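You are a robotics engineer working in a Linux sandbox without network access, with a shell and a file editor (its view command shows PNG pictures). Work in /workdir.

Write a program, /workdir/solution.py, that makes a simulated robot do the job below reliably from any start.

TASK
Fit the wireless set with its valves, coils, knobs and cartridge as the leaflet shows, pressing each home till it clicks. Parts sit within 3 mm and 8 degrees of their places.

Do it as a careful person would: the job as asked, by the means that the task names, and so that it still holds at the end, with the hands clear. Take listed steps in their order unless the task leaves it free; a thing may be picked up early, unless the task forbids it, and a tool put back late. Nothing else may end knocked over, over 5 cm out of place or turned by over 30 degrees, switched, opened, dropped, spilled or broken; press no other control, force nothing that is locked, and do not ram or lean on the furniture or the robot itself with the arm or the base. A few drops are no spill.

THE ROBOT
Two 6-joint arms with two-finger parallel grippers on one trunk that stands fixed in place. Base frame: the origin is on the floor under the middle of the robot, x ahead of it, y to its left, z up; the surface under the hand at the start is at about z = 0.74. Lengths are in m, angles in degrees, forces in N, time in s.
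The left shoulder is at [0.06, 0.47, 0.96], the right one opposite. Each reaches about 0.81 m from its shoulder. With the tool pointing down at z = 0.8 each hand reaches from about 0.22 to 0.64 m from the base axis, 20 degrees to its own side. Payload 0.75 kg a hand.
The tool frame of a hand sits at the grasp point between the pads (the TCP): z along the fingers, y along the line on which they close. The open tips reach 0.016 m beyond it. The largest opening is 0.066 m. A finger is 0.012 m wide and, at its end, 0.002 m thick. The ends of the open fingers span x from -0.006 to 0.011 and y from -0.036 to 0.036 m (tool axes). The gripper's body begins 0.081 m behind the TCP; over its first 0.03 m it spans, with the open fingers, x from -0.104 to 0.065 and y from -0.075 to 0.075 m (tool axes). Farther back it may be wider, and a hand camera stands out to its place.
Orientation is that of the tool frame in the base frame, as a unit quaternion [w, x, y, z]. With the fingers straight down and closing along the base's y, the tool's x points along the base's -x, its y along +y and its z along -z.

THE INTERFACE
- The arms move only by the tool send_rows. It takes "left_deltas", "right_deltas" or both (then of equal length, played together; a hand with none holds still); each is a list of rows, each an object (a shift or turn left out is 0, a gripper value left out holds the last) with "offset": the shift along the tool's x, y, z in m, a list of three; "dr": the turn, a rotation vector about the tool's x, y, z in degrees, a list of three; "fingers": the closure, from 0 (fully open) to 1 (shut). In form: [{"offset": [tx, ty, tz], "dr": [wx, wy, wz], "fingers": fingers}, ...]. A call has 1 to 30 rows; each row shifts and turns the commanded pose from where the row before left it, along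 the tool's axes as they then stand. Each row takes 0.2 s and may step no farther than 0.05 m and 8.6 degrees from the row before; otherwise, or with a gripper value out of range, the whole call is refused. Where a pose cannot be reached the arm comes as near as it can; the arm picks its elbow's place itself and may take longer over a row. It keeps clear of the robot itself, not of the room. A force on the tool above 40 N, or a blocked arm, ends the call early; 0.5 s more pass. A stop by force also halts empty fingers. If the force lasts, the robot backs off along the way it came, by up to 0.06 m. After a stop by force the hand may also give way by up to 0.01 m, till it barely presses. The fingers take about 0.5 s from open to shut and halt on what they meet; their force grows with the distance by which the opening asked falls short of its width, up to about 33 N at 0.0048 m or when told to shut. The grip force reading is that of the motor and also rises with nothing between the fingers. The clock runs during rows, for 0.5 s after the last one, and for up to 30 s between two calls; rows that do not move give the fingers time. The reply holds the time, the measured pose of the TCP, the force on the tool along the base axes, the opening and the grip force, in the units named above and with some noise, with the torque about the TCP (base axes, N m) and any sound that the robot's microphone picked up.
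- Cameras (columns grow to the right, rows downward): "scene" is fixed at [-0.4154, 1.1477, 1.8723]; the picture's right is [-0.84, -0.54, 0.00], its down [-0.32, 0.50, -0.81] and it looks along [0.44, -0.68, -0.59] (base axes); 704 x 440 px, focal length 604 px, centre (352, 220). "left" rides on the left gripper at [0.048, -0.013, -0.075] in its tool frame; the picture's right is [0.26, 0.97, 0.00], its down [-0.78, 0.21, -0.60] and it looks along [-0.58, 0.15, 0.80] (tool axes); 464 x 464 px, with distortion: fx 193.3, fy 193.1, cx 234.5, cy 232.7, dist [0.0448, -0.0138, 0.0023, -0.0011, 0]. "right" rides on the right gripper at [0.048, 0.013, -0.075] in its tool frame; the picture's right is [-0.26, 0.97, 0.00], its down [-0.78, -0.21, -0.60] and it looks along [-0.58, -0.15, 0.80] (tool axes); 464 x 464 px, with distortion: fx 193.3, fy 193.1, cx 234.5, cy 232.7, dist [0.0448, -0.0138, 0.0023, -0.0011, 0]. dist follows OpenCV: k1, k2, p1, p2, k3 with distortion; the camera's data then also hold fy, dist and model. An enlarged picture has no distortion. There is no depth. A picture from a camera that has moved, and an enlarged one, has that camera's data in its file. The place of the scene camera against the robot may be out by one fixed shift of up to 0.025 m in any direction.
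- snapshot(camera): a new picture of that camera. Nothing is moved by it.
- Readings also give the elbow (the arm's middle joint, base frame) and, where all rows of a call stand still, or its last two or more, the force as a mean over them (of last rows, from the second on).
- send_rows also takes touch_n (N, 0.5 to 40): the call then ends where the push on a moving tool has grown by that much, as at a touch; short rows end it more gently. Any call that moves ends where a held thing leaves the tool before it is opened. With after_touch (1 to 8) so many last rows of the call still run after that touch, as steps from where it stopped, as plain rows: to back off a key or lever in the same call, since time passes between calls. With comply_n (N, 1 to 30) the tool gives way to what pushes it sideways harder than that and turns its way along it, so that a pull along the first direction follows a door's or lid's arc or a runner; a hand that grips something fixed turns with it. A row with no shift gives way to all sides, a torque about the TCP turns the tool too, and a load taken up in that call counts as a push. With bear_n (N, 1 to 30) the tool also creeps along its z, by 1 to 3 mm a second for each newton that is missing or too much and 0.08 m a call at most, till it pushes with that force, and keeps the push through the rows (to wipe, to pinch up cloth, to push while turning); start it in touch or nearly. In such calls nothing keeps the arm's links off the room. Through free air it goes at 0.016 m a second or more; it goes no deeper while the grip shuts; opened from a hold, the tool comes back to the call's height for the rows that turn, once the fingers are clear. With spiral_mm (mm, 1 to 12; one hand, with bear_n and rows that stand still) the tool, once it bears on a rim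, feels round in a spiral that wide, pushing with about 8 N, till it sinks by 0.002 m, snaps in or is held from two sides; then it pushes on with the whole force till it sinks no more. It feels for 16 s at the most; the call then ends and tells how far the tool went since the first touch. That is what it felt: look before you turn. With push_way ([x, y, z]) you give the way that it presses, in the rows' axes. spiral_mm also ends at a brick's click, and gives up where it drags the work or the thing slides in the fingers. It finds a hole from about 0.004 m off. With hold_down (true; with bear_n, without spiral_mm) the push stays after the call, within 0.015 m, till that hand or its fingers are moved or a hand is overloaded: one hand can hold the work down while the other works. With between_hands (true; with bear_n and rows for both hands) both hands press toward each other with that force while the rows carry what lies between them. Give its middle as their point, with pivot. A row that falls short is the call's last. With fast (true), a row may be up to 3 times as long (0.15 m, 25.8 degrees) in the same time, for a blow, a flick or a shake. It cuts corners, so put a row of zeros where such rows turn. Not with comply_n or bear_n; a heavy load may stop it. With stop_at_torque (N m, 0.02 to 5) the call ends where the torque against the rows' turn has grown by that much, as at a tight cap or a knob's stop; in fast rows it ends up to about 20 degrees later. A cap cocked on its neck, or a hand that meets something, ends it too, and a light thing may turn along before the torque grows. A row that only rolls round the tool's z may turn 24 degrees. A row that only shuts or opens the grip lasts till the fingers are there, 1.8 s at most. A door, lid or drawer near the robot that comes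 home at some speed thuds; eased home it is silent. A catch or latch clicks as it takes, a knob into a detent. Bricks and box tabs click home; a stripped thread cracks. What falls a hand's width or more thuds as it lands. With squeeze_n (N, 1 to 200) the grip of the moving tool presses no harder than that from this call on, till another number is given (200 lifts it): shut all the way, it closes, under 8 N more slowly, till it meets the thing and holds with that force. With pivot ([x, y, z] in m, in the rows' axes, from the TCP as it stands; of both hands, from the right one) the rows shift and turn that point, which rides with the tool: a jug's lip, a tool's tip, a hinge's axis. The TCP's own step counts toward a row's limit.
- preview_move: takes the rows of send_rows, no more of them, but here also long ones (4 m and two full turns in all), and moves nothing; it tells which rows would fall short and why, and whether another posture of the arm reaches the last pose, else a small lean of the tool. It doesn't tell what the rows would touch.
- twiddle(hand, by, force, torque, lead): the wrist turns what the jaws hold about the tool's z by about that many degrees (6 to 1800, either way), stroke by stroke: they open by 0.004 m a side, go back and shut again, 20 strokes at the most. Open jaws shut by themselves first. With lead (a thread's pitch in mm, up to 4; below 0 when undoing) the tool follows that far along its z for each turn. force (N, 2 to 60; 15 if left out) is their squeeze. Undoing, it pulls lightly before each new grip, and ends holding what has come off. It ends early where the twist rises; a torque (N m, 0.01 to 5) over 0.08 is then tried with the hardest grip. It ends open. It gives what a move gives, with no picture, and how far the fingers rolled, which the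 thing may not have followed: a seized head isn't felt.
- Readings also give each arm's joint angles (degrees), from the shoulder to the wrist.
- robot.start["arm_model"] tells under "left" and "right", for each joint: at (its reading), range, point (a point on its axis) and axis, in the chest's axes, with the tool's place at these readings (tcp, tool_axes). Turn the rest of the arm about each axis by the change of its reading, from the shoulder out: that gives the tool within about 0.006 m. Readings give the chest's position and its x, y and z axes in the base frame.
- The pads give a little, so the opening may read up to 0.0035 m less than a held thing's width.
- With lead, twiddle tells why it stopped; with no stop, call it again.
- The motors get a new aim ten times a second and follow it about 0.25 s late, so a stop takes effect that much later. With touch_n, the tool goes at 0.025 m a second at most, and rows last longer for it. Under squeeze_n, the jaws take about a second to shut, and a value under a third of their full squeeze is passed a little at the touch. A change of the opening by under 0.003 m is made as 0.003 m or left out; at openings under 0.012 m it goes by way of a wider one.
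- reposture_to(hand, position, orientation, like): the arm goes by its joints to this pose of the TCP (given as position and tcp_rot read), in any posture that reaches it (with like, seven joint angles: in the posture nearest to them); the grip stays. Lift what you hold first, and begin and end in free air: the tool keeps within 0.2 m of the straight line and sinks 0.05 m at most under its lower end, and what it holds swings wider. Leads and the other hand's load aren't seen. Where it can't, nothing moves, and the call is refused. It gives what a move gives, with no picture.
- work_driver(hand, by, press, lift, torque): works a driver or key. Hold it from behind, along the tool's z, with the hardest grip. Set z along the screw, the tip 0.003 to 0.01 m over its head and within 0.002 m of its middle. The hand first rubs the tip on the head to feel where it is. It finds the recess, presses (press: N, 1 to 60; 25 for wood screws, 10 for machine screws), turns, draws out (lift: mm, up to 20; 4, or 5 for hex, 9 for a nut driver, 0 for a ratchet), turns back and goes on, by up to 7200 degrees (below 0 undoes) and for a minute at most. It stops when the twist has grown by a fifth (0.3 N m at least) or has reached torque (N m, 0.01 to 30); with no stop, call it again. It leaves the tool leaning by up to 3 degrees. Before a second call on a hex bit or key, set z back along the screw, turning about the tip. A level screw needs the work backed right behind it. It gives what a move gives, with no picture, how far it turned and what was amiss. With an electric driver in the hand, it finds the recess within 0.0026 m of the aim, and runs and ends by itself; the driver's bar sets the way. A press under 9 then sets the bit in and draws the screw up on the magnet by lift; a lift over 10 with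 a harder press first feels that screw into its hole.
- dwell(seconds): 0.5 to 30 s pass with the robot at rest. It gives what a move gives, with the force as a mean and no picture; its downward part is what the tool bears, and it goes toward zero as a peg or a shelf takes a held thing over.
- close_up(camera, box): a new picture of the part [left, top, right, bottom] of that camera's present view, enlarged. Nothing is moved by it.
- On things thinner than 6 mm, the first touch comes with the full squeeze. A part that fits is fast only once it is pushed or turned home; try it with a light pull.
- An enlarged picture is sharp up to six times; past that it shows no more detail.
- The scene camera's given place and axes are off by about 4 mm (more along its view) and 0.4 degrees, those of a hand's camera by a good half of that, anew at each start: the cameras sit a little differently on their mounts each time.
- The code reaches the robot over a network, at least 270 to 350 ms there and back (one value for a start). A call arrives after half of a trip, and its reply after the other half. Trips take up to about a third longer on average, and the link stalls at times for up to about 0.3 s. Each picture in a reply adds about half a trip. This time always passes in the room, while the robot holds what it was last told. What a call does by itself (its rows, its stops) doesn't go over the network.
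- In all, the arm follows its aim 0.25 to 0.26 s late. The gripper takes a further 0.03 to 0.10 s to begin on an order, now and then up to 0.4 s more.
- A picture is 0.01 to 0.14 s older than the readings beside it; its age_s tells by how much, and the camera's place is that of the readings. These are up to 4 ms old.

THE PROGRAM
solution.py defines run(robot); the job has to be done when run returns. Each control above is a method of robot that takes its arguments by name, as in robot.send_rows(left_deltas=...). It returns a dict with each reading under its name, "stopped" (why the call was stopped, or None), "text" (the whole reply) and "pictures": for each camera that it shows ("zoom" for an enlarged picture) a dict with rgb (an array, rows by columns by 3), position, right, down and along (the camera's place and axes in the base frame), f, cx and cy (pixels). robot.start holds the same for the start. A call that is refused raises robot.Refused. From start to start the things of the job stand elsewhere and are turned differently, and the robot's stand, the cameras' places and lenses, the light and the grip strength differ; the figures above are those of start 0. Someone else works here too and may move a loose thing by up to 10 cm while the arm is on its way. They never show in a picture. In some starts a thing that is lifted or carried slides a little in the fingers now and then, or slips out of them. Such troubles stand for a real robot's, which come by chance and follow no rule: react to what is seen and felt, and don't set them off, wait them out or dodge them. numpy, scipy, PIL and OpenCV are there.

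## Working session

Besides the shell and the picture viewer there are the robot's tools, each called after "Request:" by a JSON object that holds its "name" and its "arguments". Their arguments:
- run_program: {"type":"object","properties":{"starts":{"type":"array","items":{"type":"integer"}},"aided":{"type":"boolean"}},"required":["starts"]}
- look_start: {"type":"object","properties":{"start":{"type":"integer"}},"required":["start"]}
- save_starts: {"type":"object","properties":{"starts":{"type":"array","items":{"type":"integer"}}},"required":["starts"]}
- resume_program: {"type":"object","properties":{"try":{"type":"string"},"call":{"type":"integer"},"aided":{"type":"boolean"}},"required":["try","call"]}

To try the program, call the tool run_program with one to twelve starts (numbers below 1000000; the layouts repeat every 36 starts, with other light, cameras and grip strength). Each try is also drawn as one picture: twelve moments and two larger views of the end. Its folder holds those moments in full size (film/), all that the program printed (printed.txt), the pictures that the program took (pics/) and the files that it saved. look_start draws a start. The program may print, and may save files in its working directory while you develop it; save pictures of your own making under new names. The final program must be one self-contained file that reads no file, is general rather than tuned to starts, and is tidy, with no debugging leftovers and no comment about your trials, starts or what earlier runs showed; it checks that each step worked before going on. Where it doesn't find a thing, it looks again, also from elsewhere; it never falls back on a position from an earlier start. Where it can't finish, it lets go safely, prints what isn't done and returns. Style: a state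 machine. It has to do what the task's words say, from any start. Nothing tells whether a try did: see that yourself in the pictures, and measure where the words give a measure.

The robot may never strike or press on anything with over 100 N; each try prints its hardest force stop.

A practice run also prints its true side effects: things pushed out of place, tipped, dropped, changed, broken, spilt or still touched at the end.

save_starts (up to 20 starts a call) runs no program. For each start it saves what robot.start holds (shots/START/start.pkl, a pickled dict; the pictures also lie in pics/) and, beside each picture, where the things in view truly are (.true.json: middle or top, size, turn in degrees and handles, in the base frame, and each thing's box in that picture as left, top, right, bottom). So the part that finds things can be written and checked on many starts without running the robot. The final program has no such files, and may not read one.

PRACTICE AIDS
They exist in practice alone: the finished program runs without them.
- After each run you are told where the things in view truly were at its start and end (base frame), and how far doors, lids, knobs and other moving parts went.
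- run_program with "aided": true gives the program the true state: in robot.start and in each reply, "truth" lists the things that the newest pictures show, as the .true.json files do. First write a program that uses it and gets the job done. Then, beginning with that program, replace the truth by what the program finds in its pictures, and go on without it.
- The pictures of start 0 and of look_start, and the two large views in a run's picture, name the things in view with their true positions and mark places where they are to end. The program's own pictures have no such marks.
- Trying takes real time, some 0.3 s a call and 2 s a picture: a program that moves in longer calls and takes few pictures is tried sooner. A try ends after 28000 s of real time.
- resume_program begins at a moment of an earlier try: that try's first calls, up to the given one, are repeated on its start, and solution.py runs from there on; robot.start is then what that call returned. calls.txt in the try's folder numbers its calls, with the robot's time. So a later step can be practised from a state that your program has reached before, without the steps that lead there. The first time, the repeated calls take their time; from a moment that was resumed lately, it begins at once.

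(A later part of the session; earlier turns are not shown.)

```bash
cd /workdir && wc -l src/*.py && cat src/d_arm.py
```

```text
   144 src/a_geom.py
   310 src/b_shapes.py
   302 src/c_models.py
   270 src/d_arm.py
    54 src/dev0.py
    20 src/dev1.py
    17 src/e1.py
    30 src/e10.py
    10 src/e11.py
    21 src/e12.py
    19 src/e13.py
    23 src/e14.py
    37 src/e2.py
    10 src/e3.py
    27 src/e4.py
    16 src/e5.py
    28 src/e6.py
    11 src/e7.py
    14 src/e8.py
    18 src/e9.py
   106 src/e_find.py
   271 src/e_scene.py
   336 src/f_plan.py
   460 src/g_job.py
    27 src/kin.py
    25 src/x1.py
    25 src/x2.py
    21 src/x3.py
    63 src/zdev.py
  2715 total


# ---------------------------------------------------------------- one arm

class Trouble(Exception):
    """A step did not work; the state machine looks again and retries."""


OPEN = 66 * MM
ROW_TIME = 0.2
FAST, SLOW, CREEP = 0.16, 0.06, 0.015
SAG = np.array([0, -0.6, -0.7, 0, -0.3, 0]) * DEG
FRICTION = np.array([0.22, 0.58, 0.37, 0.11, 0.08, 0.2]) * DEG
STIFFNESS = np.array([55, 265, 227, 70, 90, 10.4])
HARD_LOW = np.array([-170, -100, 15, -174, 6, -174]) * DEG
HARD_HIGH = np.array([170, 69.5, 175, 174, 125, 174]) * DEG


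class Arm:
    """Moves by joint angles. q are true angles: the readings plus the errors that calibration has found."""

    def __init__(self, robot, side):
        sign = 1 if side == "right" else -1
        self.robot, self.side = robot, side
        self.shoulder = np.array([0.06, -0.47 * sign, 0.96])
        self.signs = np.array([sign, 1, 1, sign, 1, sign])
        self.nominal_mount = pose(rot(2, (90 + 14.85 * sign) * DEG) @ rot(0, -36.65 * DEG),
                                  np.array([47.7, 12.7 * sign, -75]) * MM)
        self.errors = np.zeros(12)
        self.clicked, self.pops, self.mishaps = False, [], []
        self.note(robot.start)
        self.aim = self.read + SAG
        self.trail, self.halted = self.aim[None], False

    def note(self, reply):
        """Take the readings over; the position refines the rounded joint angles."""
        q = np.delete(reply[self.side + "_joint angles"], 2) * DEG * self.signs
        J = self.jacobian(q)[:3]
        miss = reply[self.side + "_position"] - forward(self.shoulder, q)[:3, 3]
        self.read = q + J.T @ np.linalg.solve(J @ J.T + 0.01 * np.eye(3), miss)
        self.width = reply[self.side + "_width"]

    def jacobian(self, q, point=None):
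        T, elbow, wrist, axes = links(self.shoulder, q)
        pivots = np.array([self.shoulder, self.shoulder, elbow, wrist, wrist, wrist])
        return np.c_[np.cross(axes, (T[:3, 3] if point is None else point) - pivots), axes].T

    @property
    def q(self):
        return self.read + self.errors[:6]

    @property
    def tool(self):
        return forward(self.shoulder, self.q)

    @property
    def mount(self):
        return self.nominal_mount @ from_step(self.errors[6:])

    def camera(self, read, errors):
        return forward(self.shoulder, read + errors[:6]) @ self.nominal_mount @ from_step(errors[6:])

    def call(self, control, **arguments):
        try:
            reply = control(**arguments)
        except self.robot.Refused as refusal:
            raise Trouble(f"a call was refused: {refusal}") from None
        for line in reply["text"].splitlines():
            for sound in re.findall("snap|click|pop", line) if line.startswith("heard") else ():
                self.clicked = sound != "pop"
                self.pops += [self.tool[:3, 3]] * (sound == "pop")
        return reply

    def send(self, rows, **options):
        reply = self.call(self.robot.send_rows, **{self.side + "_deltas": rows}, **options)
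        self.note(reply)
        reason = reply["stopped"] or "out of reach" in reply["text"] and "out of reach"
        if reason:
            self.aim, self.halted = self.read.copy(), "left the tool" not in reason
            raise Trouble(f"the {self.side} arm was stopped: {reason}")

    def rows_between(self, first, second):
        """The steps of the tool between joint aims, and how many rows each of them needs."""
        steps = to_step(inverse(forward(self.shoulder, first)) @ forward(self.shoulder, second))
        return steps, 1 + np.maximum(norm(steps[..., :3]) / 0.045, norm(steps[..., 3:]) / (7.5 * DEG)).astype(int)

    def play(self, aims):
        """One row for each set of joint aims, or more where one would be too long."""
        aims = np.vstack([self.aim, np.clip(aims, HARD_LOW, HARD_HIGH)])
        counts = self.rows_between(aims[:-1], aims[1:])[1]
        aims = np.concatenate([np.linspace(a, b, count + 1)[1:] for a, b, count in zip(aims, aims[1:], counts)])
        for batch in batches(aims, 30):
            steps = self.rows_between(np.vstack([self.aim, batch[:-1]]), batch)[0]
            self.trail = np.vstack([self.trail[-200:], batch])
            self.send([{"offset": step[:3].tolist(), "dr": (step[3:] / DEG).tolist()} for step in steps])
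            self.aim = batch[-1]

    def retreat(self):
        """After a stop, go back the way that the arm came, in one bold step."""
        steps, counts = self.rows_between(self.read, self.trail)
        back = np.argmin(norm(steps * np.repeat([1, 0.3], 3)))
        while back > 0 and counts[back - 1] == 1:
            back -= 1
        self.halted, aim, self.trail = False, self.trail[back], self.trail[:back + 1]
        self.play([aim, aim])

    def glide(self, path, speed=FAST):
        """Follow a path of joint angles from here, leading each joint by its sag and friction."""
        corners = np.vstack([self.q, path])
        fine = np.concatenate([np.linspace(a, b, 20, endpoint=False) for a, b in zip(corners, corners[1:])]
                              + [corners[-1:]])
        poses = forward(self.shoulder, fine)
        steps = to_step(inverse(poses[:-1]) @ poses[1:])
        turn = np.maximum(norm(steps[:, 3:]), np.abs(np.diff(fine, axis=0)).max(1))
        rows = np.r_[0, np.cumsum(np.maximum(norm(steps[:, :3]), turn * 0.28) / (speed * ROW_TIME) + 1e-9)]
        count = int(np.ceil(rows[-1]))
        marks = np.r_[0, 0.4, np.arange(1, count), count - 0.4, count] * rows[-1] / count
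        points = np.stack([np.interp(marks, rows, angles) for angles in fine.T], 1)
        way = np.diff(points, axis=0)
        way = np.clip(way / np.maximum(0.1 * np.abs(way).max(1, keepdims=True), 1e-9), -1, 1)
        aims = points[1:] - self.errors[:6] + SAG + FRICTION * way
        self.play(np.vstack([aims, aims[-1]]))
        self.learn(way[-1] * (np.abs(way[-1]) == 1) * (np.abs(corners[-1] - corners[-2]) > 2 * FRICTION))

    def learn(self, way):
        """Correct the record of the aim: a joint that has just turned this way trails it by its sag and friction."""
        trail = self.aim - self.read - SAG
        error = trail - np.where(way != 0, way * FRICTION, np.clip(trail, -FRICTION, FRICTION))
        self.aim = self.aim - error / max(1, norm(self.jacobian(self.aim)[:3] @ error) / (12 * MM))

    def steer(self, point, goal, free=True):
        """Shift a point of the hand (tool frame) to the goal.

        The commanded turn stays as it is, since the motors follow pure shifts best; friction is allowed for.
        """
        start, here = self.read.copy(), apply(self.tool, point)
        J, spread = self.jacobian(self.q, here)[:3], np.linalg.inv(self.jacobian(self.aim))[:, :3]
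        by = np.zeros(3)
        for _ in range(150):
            pull = self.aim + spread @ by - SAG - start
            turn = pull - np.clip(pull, -FRICTION, FRICTION)
            by += 0.5 * (goal - here - J @ turn)
        rows = int(np.ceil(norm(goal - here) / (SLOW * ROW_TIME)))
        shifts = np.linspace(0, by, rows + 1)[1:]
        aims = solve(self.shoulder, moved(forward(self.shoulder, self.aim), shifts))
        if not np.isfinite(aims).all() or norm(by) > norm(goal - here) + 0.03:
            raise Trouble(f"the {self.side} arm cannot reach there")
        self.play(np.vstack([aims, aims[-1]]))
        if free:
            self.learn(np.sign(turn) * ((self.read - start) * np.sign(turn) > 0.06 * DEG))
        return apply(self.tool, point) - goal

    def slant(self):
        """A sideways part for a descent, such that all big joints keep turning and their friction is known."""
        sides = 0.35 * rot(2, np.arange(0, 360, 10) * DEG)[:, 0]
        rates = (UP + sides) @ np.linalg.inv(self.jacobian(self.q))[:3, :3].T
        return sides[np.argmax(np.min(np.abs(rates) * (1, 1, 0.7), 1))]

    def turns_for(self, point, step):
        """The joint turns that shift a point of the hand and turn the hand by this small step (base axes)."""
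        weights = np.repeat([1, 0.2], 3)
        J = self.jacobian(self.q, apply(self.tool, point)) * weights[:, None]
        return np.linalg.solve(J.T @ J + 0.01 ** 2 * np.eye(6), J.T @ (step * weights))

    def give(self, q, point, force):
        """How far the joints' aims have to lead for a point of the hand to push down with this force."""
        return self.jacobian(q, apply(forward(self.shoulder, q), point))[:3].T @ (-force * UP) / STIFFNESS

    def press(self, point, force, keep=None):
        """Push straight down at a point of the hand, which keeps the turn and plumb line that it has in the pose keep.

        Each joint's aim leads by its share of the force; only the shoulder is driven past its friction.
        """
        keep, give = self.tool if keep is None else keep, self.give(self.q, point, force)
        aside = (apply(keep, point) - apply(self.tool, point)) * (1, 1, 0)
        astray = np.r_[aside, to_step(keep @ inverse(self.tool))[3:]]
        aim = (self.read + self.turns_for(point, astray) + SAG + give
               + np.clip(give, -FRICTION, FRICTION) * (np.arange(6) == 1))
        self.play(np.vstack([np.linspace(self.aim, aim, 4)[1:], aim, aim]))

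    def draw(self, point, path, force):
        """Follow these tool poses while a point of the hand presses down."""
        self.glide([q + self.give(q, point, force) for q in self.joints_for(path)], 2 * CREEP)

    def bear_down(self, point, most, way, aside=0):
        """Press ever harder, leaning that far aside, till something clicks or the point has sunk that far."""
        start, keep = apply(self.tool, point), moved(self.tool, aside)
        for force in range(7, most + 1, 3):
            if self.clicked or apply(self.tool, point)[2] < start[2] - way:
                break
            self.press(point, force, keep)
            say('      press', force, (apply(self.tool, point) - start) / MM, self.force, mm(inverse(keep) @ self.tool)[3:])
        self.press(point, 1, keep)

    def ease_off(self, height):
        """Stop pressing and go straight up."""
        self.press(np.zeros(3), 0)
        self.steer(np.zeros(3), self.tool[:3, 3] + height * UP)

    def rise(self, height):
        """Go up, or as much up as the joints allow."""
        self.glide([self.q + self.turns_for(np.zeros(3), np.r_[height * UP, 0, 0, 0])], SLOW)

    def joints_for(self, T):
        q = solve(self.shoulder, T)
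        if not np.all(np.abs(np.clip(q - self.errors[:6], HARD_LOW, HARD_HIGH) - q + self.errors[:6]) < 1.5 * DEG):
            raise Trouble(f"the {self.side} arm cannot reach there")
        return q

    def straight(self, T, speed=SLOW):
        self.glide(self.joints_for(between(self.tool, T, np.linspace(0, 1, 7)[1:])), speed)

    def grip(self, width, **options):
        self.send([{"fingers": float(np.clip(1 - width / OPEN, 0, 1))}], **options)

    def look(self, at=None, size=0.0):
        """The camera's whole view, or an enlarged one of that size round a point."""
        camera, frame = self.camera(self.read, self.errors), np.array([0, 0, 464, 464])
        if at is not None:
            spot = apply(inverse(camera), at)
            half = np.clip(193 * size / 2 / max(spot[2], 0.03), 39, 232)
            middle = np.clip(232 + 193 * spot[:2] / max(spot[2], 0.03), half, 464 - half)
            frame = np.r_[middle - half, middle + half].round()
        view = View(self.call(self.robot.close_up, camera=self.side, box=[int(n) for n in frame])["pictures"]["zoom"])
        view.T, view.arm, view.read, view.width = camera, self, self.read.copy(), self.width
        return view


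class Calibration:
    """The arms' joint and camera errors and the set's place, from all sightings of the set."""

    ARM_DOUBT = np.r_[np.array([1.5, 1.5, 1.5, 3, 2, 3]) * DEG, [2 * MM] * 3, [0.25 * DEG] * 3]
    MODEL_DOUBT = np.r_[[0.8 * MM] * 3, [0.2 * DEG] * 3]

    def __init__(self, arms):
        self.arms, self.sightings, self.places = arms, [], []

    @staticmethod
    def standing(place):
        return pose(rot(2, place[..., 2]), place * (1, 1, 0) + TABLE_Z * UP)

    @property
    def T(self):
        return self.standing(self.places[-1])

    def count(self, arm):
        """How often this arm has seen the set."""
        return sum(self.arms[sighting[0]] is arm for sighting in self.sightings)

    def add(self, view, fit, set_moved):
        if set_moved or not self.places:
            self.places.append(np.r_[fit.T[:2, 3], heading(fit.T[:3, 0])])
        camera = inverse(fit.T) @ view.T
        R, p = camera[:3, :3], camera[:3, 3]
        carry = np.block([[R, np.cross(p, R.T).T], [np.zeros((3, 3)), R]]) * self.MODEL_DOUBT
        whiten = np.linalg.inv(np.linalg.cholesky(np.linalg.inv(fit.stiffness) + carry @ carry.T))
        self.sightings.append((self.arms.index(view.arm), len(self.places) - 1, view.read, inverse(camera), whiten))
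        which, place, read, seen, whiten = (np.array(column) for column in zip(*self.sightings))

        def residuals(x):
            errors = x[:24].reshape(2, 12)
            cameras = np.stack([arm.camera(read, e) for arm, e in zip(self.arms, errors)])[which, np.arange(len(read))]
            miss = to_step(inverse(self.standing(x[24:].reshape(-1, 3)[place])) @ cameras @ seen)
            miss = (whiten @ miss[..., None])[..., 0]
            miss /= (1 + (norm(miss)[:, None] / 5) ** 2) ** 0.3
            return np.r_[miss.ravel(), (errors / self.ARM_DOUBT).ravel()]

        x = least_squares(residuals, np.concatenate([arm.errors for arm in self.arms] + self.places),
                          x_scale=0.01, max_nfev=30).x
        self.arms[0].errors, self.arms[1].errors, self.places = x[:12], x[12:24], list(x[24:].reshape(-1, 3))
```

```bash
cd /workdir && sed -n 1,420p src/g_job.py
```

```text
# ---------------------------------------------------------------- the job

# Tool poses of the left arm for the first look round: x, y and z in m, lean and heading in degrees.
LOOKOUTS = [(0.32, 0.08, 1.04, 0, 0), (0.47, 0.12, 1.06, 20, -25), (0.48, 0.33, 1.04, 8, 0), (0.33, 0.33, 1.03, 0, 0)]
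SEARCH_POINTS = box((0.3, 0.48, 0.66), (0, -0.2, 0.2, -0.4, 0.4, -0.58), (TABLE_Z,))
SET_SIGHTINGS, SEARCH_ROUNDS, MOST_SETBACKS, ENTRY_TRIES = 4, 3, 40, 12


class Job:
    """The state machine: each state is a method that returns the next one."""

    def __init__(self, robot):
        self.arms = [Arm(robot, "left"), Arm(robot, "right")]
        self.scene = Scene(self.arms)
        self.move = self.held = None
        self.unseen, self.postponed = list(self.lookouts(self.arms)), []
        self.angles = [(arm, variant) for arm in self.arms[::-1] for variant in (1, 2, 3, 0, 1.5, 2.5)]
        self.leads, self.inspected, self.searches, self.setbacks = [], set(), 0, 0

    def run(self):
        state = self.plan
        while state:
            try:
                say('STATE', state.__name__, 't=%.0f' % self.arm.time)
                state = state()
            except Trouble as trouble:
                say('TROUBLE', trouble)
                self.arm.mishaps.append(self.arm.tool)
                self.setbacks += 1
                if self.setbacks < MOST_SETBACKS:
                    state = self.recover
                else:
                    print(f"Giving up: {trouble}.")
                    state = self.finish if self.setbacks < MOST_SETBACKS + 3 else None
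        for seat in self.scene.seats:
            if not seat.home:
                print(f"Not done: a {seat.kind.name} is not pressed home.")

    # ---- states

    def survey(self):
        """Look over the table from the next lookout; one whose arm has not seen the set yet is kept for later."""
        arm, goal = self.unseen.pop(0)
        self.travel(arm, goal)
        self.scene.observe(arm)
        if not self.scene.calibration.count(arm):
            self.postponed.append((arm, goal))
        say('bounds', self.scene.bounds / MM, *['\n   %s %s %.2f' % (t.kind.name, t.middle / MM, t.merit) for t in self.scene.things if not self.unseen])
        return self.plan

    def calibrate(self):
        """Let a camera see the set from one more side, if it has not seen it often enough."""
        (arm, variant), calibration = self.angles.pop(0), self.scene.calibration
        if not self.angles:
            self.unseen = self.postponed.copy()
        panel = apply(calibration.T, PANEL_Z * MM * UP)
        if calibration.count(arm) < SET_SIGHTINGS and self.face(panel, variant, [arm]):
            self.scene.sight_set(arm.look())
        return self.plan

    def plan(self):
        """Choose the next move of the leaflet's first unfinished step."""
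        scene = self.scene
        for point in self.arms[0].pops + self.arms[1].pops:
            min(scene.seats, key=lambda seat: norm(scene.place_of(seat)[:2, 3] - point[:2])).home = False
        self.arms[0].pops, self.arms[1].pops = [], []
        if self.unseen:
            return self.survey
        if not scene.calibration.places:
            return self.search
        if self.angles:
            return self.calibrate
        self.leads = [(kind, point) for kind, point in self.leads if scene.lacks(kind)]
        seats = scene.next_seats()
        if not seats:
            return self.inspect
        if any(seat.thing for seat in seats):
            return self.push_home
        things = [thing for kind in {seat.kind for seat in seats} for thing in scene.loose(kind)]
        if self.leads or not things:
            return self.search
        self.move = Planner(scene, self.arms, things, seats).next_move()
        say('MOVE', self.move.thing.kind.name, self.move.arm.side, '%.1f' % self.move.cost, self.move.thing.middle / MM, 'drag %s' % (self.move.way / MM) if isinstance(self.move, Drag) else 'transfer' if self.move.spot is not None else '')
        if np.isinf(self.move.cost):
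            self.lose(self.move.thing)
            raise Trouble(f"no way to fit the {self.move.thing.kind.name}")
        return self.drag if isinstance(self.move, Drag) else self.approach

    def search(self):
        """Look for what is missing: first where it was last, then all over the table, each round from another side."""
        lap, index = divmod(self.searches, len(SEARCH_POINTS))
        if lap >= SEARCH_ROUNDS:
            print("Giving up: a part cannot be found.")
            return self.finish
        self.searches += not self.leads
        point = self.leads.pop()[1] if self.leads else SEARCH_POINTS[index]
        if self.face(point, lap + len(self.leads)):
            self.scene.observe(self.arm, [kind for kind in PARTS if self.scene.lacks(kind)])
        return self.plan

    def approach(self):
        """Hover over the part, make sure that it is still there, and settle on the grip."""
        move, scene = self.move, self.scene
        grip = move.thing.T @ move.grip
        self.travel(move.arm, moved(grip, HOVER * way_up(grip)))
        self.arm.grip(move.opening)
        scene.observe(self.arm)
        if not (move.thing in scene.things and scene.confirm(self.arm, move.thing)):
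            self.lose(move.thing)
            return self.plan
        self.move = Planner(scene, self.arms, [move.thing], [move.seat]).next_move(move)
        if np.isinf(self.move.cost):
            raise Trouble(f"no way to take the {move.thing.kind.name}")
        step = to_step(inverse(grip) @ move.thing.T @ self.move.grip)
        near = self.move.arm is move.arm and norm(step[:3]) < 25 * MM and norm(step[3:]) < 25 * DEG
        say('   grip', self.move.arm.side, '%.1f' % self.move.cost, 'opening %.0f' % (self.move.opening / MM), 'tilt %.0f' % (np.arccos(-(move.thing.T @ self.move.grip)[2, 2]) / DEG), near)
        self.setbacks += 0 if near else 0.5
        return self.grasp if near or self.setbacks > MOST_SETBACKS else self.approach

    def drag(self):
        """Draw a part out of a tight or far place with the fingertips."""
        arm, move, thing, scene = self.move.arm, self.move, self.move.thing, self.scene
        self.travel(arm, moved(move.touch, thing.middle + HOVER * UP))
        self.setbacks += 0.5
        arm.grip(OPEN / 2)
        before = thing.middle
        if not scene.confirm(arm, thing):
            self.lose(thing)
        if thing not in scene.things or norm(thing.middle - before) > 15 * MM:
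            return self.plan
        arm.grip(0)
        for height in (25, 12, 5, 0):
            arm.steer(FINGERTIPS, apply(move.touch, FINGERTIPS) + thing.middle + height * MM * UP, free=height > 4)
        say('   on handle', arm.miss / MM, arm.force)
        arm.draw(FINGERTIPS, drag_path(arm, arm.tool, move.way), thing.kind.handle[2])
        say('   drawn', arm.force)
        arm.rise(HOVER)
        thing.fix(lambda: np.eye(4), moved(thing.T, 0.7 * move.way))
        self.lose(thing)
        return self.plan

    def grasp(self):
        """Take the part, lift it and see how it sits in the fingers."""
        arm, move, thing = self.arm, self.move, self.move.thing
        arm.grip(move.opening)
        grip = thing.T @ move.grip
        arm.straight(moved(grip, 24 * MM * way_up(grip)))
        before = thing.middle
        if not self.scene.confirm(arm, thing) or norm(thing.middle - before) > 12 * MM:
            raise Trouble(f"the {thing.kind.name} has moved")
        grip = thing.T @ move.grip
        for height in (15 * MM, 8 * MM, 3 * MM, 0):
            arm.steer(np.zeros(3), grip[:3, 3] + height * way_up(grip), free=height > 5 * MM)
        say('at grip', mm(inverse(grip) @ arm.tool), arm.force)
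        arm.grip(0)
        say('width %.1f %.1f' % (arm.width / MM, move.width / MM))
        if abs(arm.width + 1 * MM - move.width) > 4.5 * MM:
            arm.grip(move.opening)
            raise Trouble(f"the fingers missed the {thing.kind.name}")
        thing.fix(lambda: arm.tool, thing.T)
        self.held, self.searches, arm.clicked = thing, 0, False
        arm.straight(moved(arm.tool, HOVER * way_up(grip)))
        self.check_hold()
        return self.carry if move.spot is None else self.lay_down

    def carry(self):
        """Bring the part over its seat, turned in the way that suits the arm best."""
        thing, scene = self.held, self.scene
        self.move.radio = None
        place = scene.place_of(self.move.seat)
        goals = place @ thing.kind.symmetry @ inverse(thing.local)
        costs = seat_costs(scene.room(without=thing), self.arm, goals, self.move.width, place)
        say('   seat cost %.1f' % costs.min())
        slant = np.arccos(inverse(thing.local)[thing.kind.axis, 2])
        if not np.isfinite(costs.min()) or not thing.kind.slants[0] < slant < thing.kind.slants[1]:
            return self.lay_down
        self.travel(self.arm, moved(goals[costs.argmin()], HOVER * UP))
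        self.check_hold()
        return self.enter

    def enter(self):
        """Set the part onto the mouth of its seat; if it rests on the rim, lift it and aim anew."""
        arm, move, thing, kind = self.arm, self.move, self.held, self.held.kind
        move.tries += 1
        if move.tries > ENTRY_TRIES:
            arm.mishaps.append(arm.tool)
            return self.lay_down
        place = self.sight_seat()
        if move.tries == 1 or norm(to_step(inverse(place) @ thing.T)[3:]) > 2 * DEG:
            arm.straight(moved(place @ inverse(thing.local), (kind.travel + 16 * MM) * UP))
            place = self.sight_seat()
        slant = arm.slant()
        for heights in ((12, 8), (5, 2, -1)):
            tip = apply(thing.local, kind.tip)
            mouth = apply(place, kind.tip) + kind.travel * UP + move.bias - move.drift
            for height in heights:
                arm.steer(tip, mouth + height * MM * (UP + slant), free=height > 0)
                say('   h', height, arm.miss / MM, arm.force)
            if height < 0:
                arm.press(tip, 4)
            place = self.sight_seat()
        off = apply(thing.T, kind.tip) - apply(place, kind.tip) - kind.travel * UP
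        sight = apply(thing.T, kind.tip) - (arm.tool @ arm.mount)[:3, 3]
        on_rim, in_mouth = (sight * (off[2] + depth) / sight[2] for depth in (0, kind.mouth))
        say('   ENTRY', kind.name, move.tries, off / MM, 'aside', (off - on_rim)[:2] / MM, (off - in_mouth)[:2] / MM, 'bias', move.bias / MM)
        move.landing = (off, on_rim) if abs(off[2]) < 4 * MM else (move.bias, move.bias)
        sunk = off[2] - move.bias[2] < -1.5 * MM and norm(off[:2]) < 4 * MM
        if sunk or min(norm((off - error)[:2]) for error in (on_rim, in_mouth)) < kind.catch:
            return self.press
        return self.lift_off

    def lift_off(self):
        """Take the part off the rim; the height at which it seemed to rest there tells how its depth is misjudged."""
        move = self.move
        move.entered = False
        off, on_rim = move.landing
        move.drift += 0.35 * np.clip(off - move.bias, -2 * MM, 2 * MM) * (1, 1, 0)
        move.bias += 0.6 * (on_rim - move.bias)
        sunk = move.radio[2, 3] + move.seat.local[2, 3] + self.held.kind.travel - self.held.T[2, 3]
        self.arm.ease_off(max(0, sunk) + 14 * MM)
        return self.enter

    def press(self):
        """Press the part on till it clicks, setting it upright whenever it has given way."""
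        arm, move, thing, kind = self.arm, self.move, self.held, self.held.kind
        gripped, lowest, stalls = apply(thing.local, kind.middle), kind.travel + (move.landing[0] - move.bias)[2], 0
        aside = np.zeros(3)
        while stalls < 3:
            tip = apply(thing.local, kind.tip)
            arm.bear_down(tip, 25 + 3 * (stalls > 0 and move.entered), 2 * MM, aside)
            place = self.sight_seat()
            height, lean = thing.T[2, 3] - place[2, 3] - move.bias[2], thing.T[:3, kind.axis] - place[:3, kind.axis]
            stalls, lowest = (stalls + 1) * (height > lowest - 0.8 * MM), min(lowest, height)
            lever = arm.tool[2, 3] - apply(arm.tool, tip)[2]
            move.entered = height < kind.travel - kind.mouth - 1.5 * MM or kind is CARTRIDGE
            say('   PRESSED height %.1f tilt %.1f slid %.1f' % (height / MM, norm(lean) / DEG, norm(apply(thing.local, kind.middle) - gripped) / MM), arm.clicked)
            if arm.clicked:
                break
            if stalls and not move.entered or lever < 0.03 and norm(lean) > 6 * DEG:
                return self.lift_off
            if norm(apply(thing.local, kind.middle) - gripped) > 4 * MM and move.entered:
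                break
            aside = -lean * lever * (lever > 0.03)
            if norm(aside) > 1.2 * MM:
                aside = -arm.steer(np.zeros(3), arm.tool[:3, 3] + aside, free=False)
        arm.press(tip, 0)
        return self.let_go

    def let_go(self):
        """Leave the part standing in its seat, and see how it stands."""
        arm, move, seat, thing = self.arm, self.move, self.move.seat, self.held
        self.scene.put(thing, seat, inverse(move.radio @ seat.local) @ thing.T)
        self.held = None
        arm.grip(move.width + 12 * MM)
        arm.straight(moved(arm.tool, HOVER * UP))
        seat.home = arm.clicked
        self.check_seat(seat, move.radio)
        return self.plan

    def push_home(self):
        """Push a part that stands in its seat home with the fingertips."""
        scene = self.scene
        seat = next(seat for seat in scene.next_seats() if seat.thing)
        arm, goal = push_pose(scene, self.arms, seat)
        self.travel(arm, moved(goal, 35 * MM * UP))
        arm.grip(seat.kind.push_width)
        arm.straight(moved(goal, 18 * MM * UP))
        seat.pushes += 1
        thing, kind, radio = seat.thing, seat.kind, self.check_seat(seat)
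        top, seated_top = apply(radio @ thing.local, kind.top), apply(radio @ seat.local, kind.top)
        for height in (12, 7, 3, 0):
            arm.steer(FINGERTIPS, top + height * MM * UP, free=height > 4)
        arm.clicked = False
        arm.bear_down(FINGERTIPS, 31, top[2] - seated_top[2] + 7 * MM, np.clip(seated_top - top, -4 * MM, 4 * MM))
        seat.home, height = arm.clicked, apply(arm.tool, FINGERTIPS)[2] - seated_top[2]
        say('   PUSHED height %.1f' % (height / MM), arm.clicked)
        arm.ease_off(25 * MM)
        self.check_seat(seat, radio)
        if not seat.home and (height < -6 * MM or seat.pushes > 2):
            scene.vacate(seat)
            self.setbacks += 1
            if height < -6 * MM:
                self.lose(thing)
        return self.plan

    def lay_down(self):
        """Put the part on the table, where it can be taken better."""
        arm, thing, scene = self.arm, self.held, self.scene
        goal = lay_pose(scene, arm, thing, self.move)
        self.travel(arm, moved(goal, HOVER * way_up(goal)))
        self.check_hold()
        arm.straight(moved(goal, 18 * MM * way_up(goal)))
        for height in range(12, -12, -2):
            miss = arm.steer(np.zeros(3), goal[:3, 3] + height * MM * UP, free=height > 7)
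            say('   lay', height, miss / MM, arm.force)
            if miss[2] > (2.5 if height < 7 else 6) * MM:
                break
        arm.grip(self.move.width + 16 * MM)
        self.held = None
        thing.fix(lambda: np.eye(4), thing.T)
        arm.straight(moved(arm.tool, HOVER * way_up(goal)))
        self.setbacks += 0.5
        if not scene.confirm(arm, thing):
            self.lose(thing)
        return self.plan

    def inspect(self):
        """Look once more at every seat."""
        for seat in self.scene.seats:
            if seat not in self.inspected:
                self.inspected.add(seat)
                if self.face(self.scene.place_of(seat)[:3, 3], 0):
                    self.check_seat(seat)
        return self.plan if self.scene.next_seats() else self.finish

    def recover(self):
        """Get clear after a setback, and go on with what the hand still holds."""
        arm, move = self.arm, self.move
        if self.held and (move.entered or arm.clicked and move.radio is not None):
            return self.let_go
        if self.held:
            arm.grip(0)
        if self.held and arm.width < move.width - 7 * MM:
            self.lose(self.held)
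            self.held = None
        if not self.held:
            arm.grip(min(arm.width + 12 * MM, OPEN))
        if arm.halted:
            arm.retreat()
        if self.scene.room(without=self.held).clearance(arm, arm.q[None], arm.width)[0] < 0.04:
            arm.rise(HOVER)
        if self.scene.doubted:
            return self.relocate
        if not self.held:
            return self.plan
        move.setbacks += 1
        return self.carry if move.spot is None and move.setbacks < 3 else self.lay_down

    def relocate(self):
        """Look for the set from higher up."""
        self.scene.doubted = False
        for arm, goal in self.lookouts([self.arm] if self.held else self.arms):
            self.travel(arm, goal)
            if self.scene.sight_set(arm.look()):
                break
        return self.recover

    def finish(self):
        """Leave nothing in the hands and take them clear of the work."""
        if self.held and self.setbacks <= MOST_SETBACKS + 1:
            self.lay_down()
        for arm in self.arms:
            self.park(arm, inward=30 * DEG)
        return None

    # ---- what the states share

    @staticmethod
    def lookouts(arms):
        """Tool poses from which these arms' cameras overlook their side of the table."""
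        for arm in arms:
            side = np.sign(arm.shoulder[1])
            for x, y, z, tilt, yaw in LOOKOUTS:
                y = side * y - (0.06 if y > 0.2 else 0.03) * (side < 0)
                yield arm, pose(leaning(tilt, turns(2, side * yaw)), (x, y, z))

    def park(self, arm, inward=0.0):
        goal = PARKED - np.eye(6)[0] * inward * np.sign(arm.shoulder[1])
        if np.abs(arm.q - goal).max() > 10 * DEG:
            arm.glide(self.scene.room().route(arm, goal, arm.width))

    def travel(self, arm, goal):
        """Move one arm to a tool pose, with the other one out of the way."""
        if arm is not self.arm or not self.scene.things:
            self.arm = self.arms[arm is self.arms[0]]
            self.park(self.arm)
        self.arm, load = arm, np.zeros((0, 4))
        if self.held:
            load = np.c_[apply(self.held.local, self.held.kind.balls[:, :3]), self.held.kind.balls[:, 3]]
        arm.glide(self.scene.room(without=self.held).route(arm, arm.joints_for(goal), arm.width, load))
        say('   arrived', (arm.tool[:3, 3] - goal[:3, 3]) / MM)

    def face(self, point, variant, arms=()):
        """Point a camera at a place, if any of these arms can."""
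        arm, goal = lookout(self.scene, arms or self.arms, point, variant)
        if arm:
            self.travel(arm, goal)
            arm.grip(OPEN)
        return arm is not None

    def lose(self, thing):
        """Forget where a part is, and note where to look for it first."""
        self.leads = [(thing.kind, thing.middle * (1, 1, 0) + TABLE_Z * UP)] * 3
        self.scene.things = [other for other in self.scene.things if other is not thing]

    def check_hold(self):
        """Measure how the part sits in the fingers."""
        arm, thing, kind = self.arm, self.held, self.held.kind
        if arm.width < self.move.width - 7 * MM:
            raise Trouble(f"the {kind.name} slipped out")
        view = arm.look(thing.middle, 1.2 * kind.size + 0.02)
        others, frame = self.scene.others(view, thing), pose(arm.tool[:3, :3], thing.middle)
        fit = match([view], kind, thing.T, (4, 2.5, 4, 3, 7, 3), others, frame, kind is KNOB)
        if merit(fit) < 0.62:
            slid = match([view], kind, thing.T, (9, 3, 9, 8, 20, 8), others, frame, kind is not VALVE)
            fit = max(fit, slid, key=merit)
        say('held', view.n, mm(inverse(frame) @ fit.T @ inverse(thing.T) @ frame), 'merit %.2f' % merit(fit))
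        overlay('held', view, [(kind.shape, fit.T, others)])
        if merit(fit) > 0.3:
            thing.fix(thing.base, fit.T)

    def sight_seat(self):
        """The seat's pose as the camera shows it now, turned to suit the held part, which is measured too."""
        arm, thing, seat, scene = self.arm, self.held, self.move.seat, self.scene
        kind = thing.kind
        if arm.width < self.move.width - 7 * MM:
            raise Trouble(f"the {kind.name} slipped out")
```

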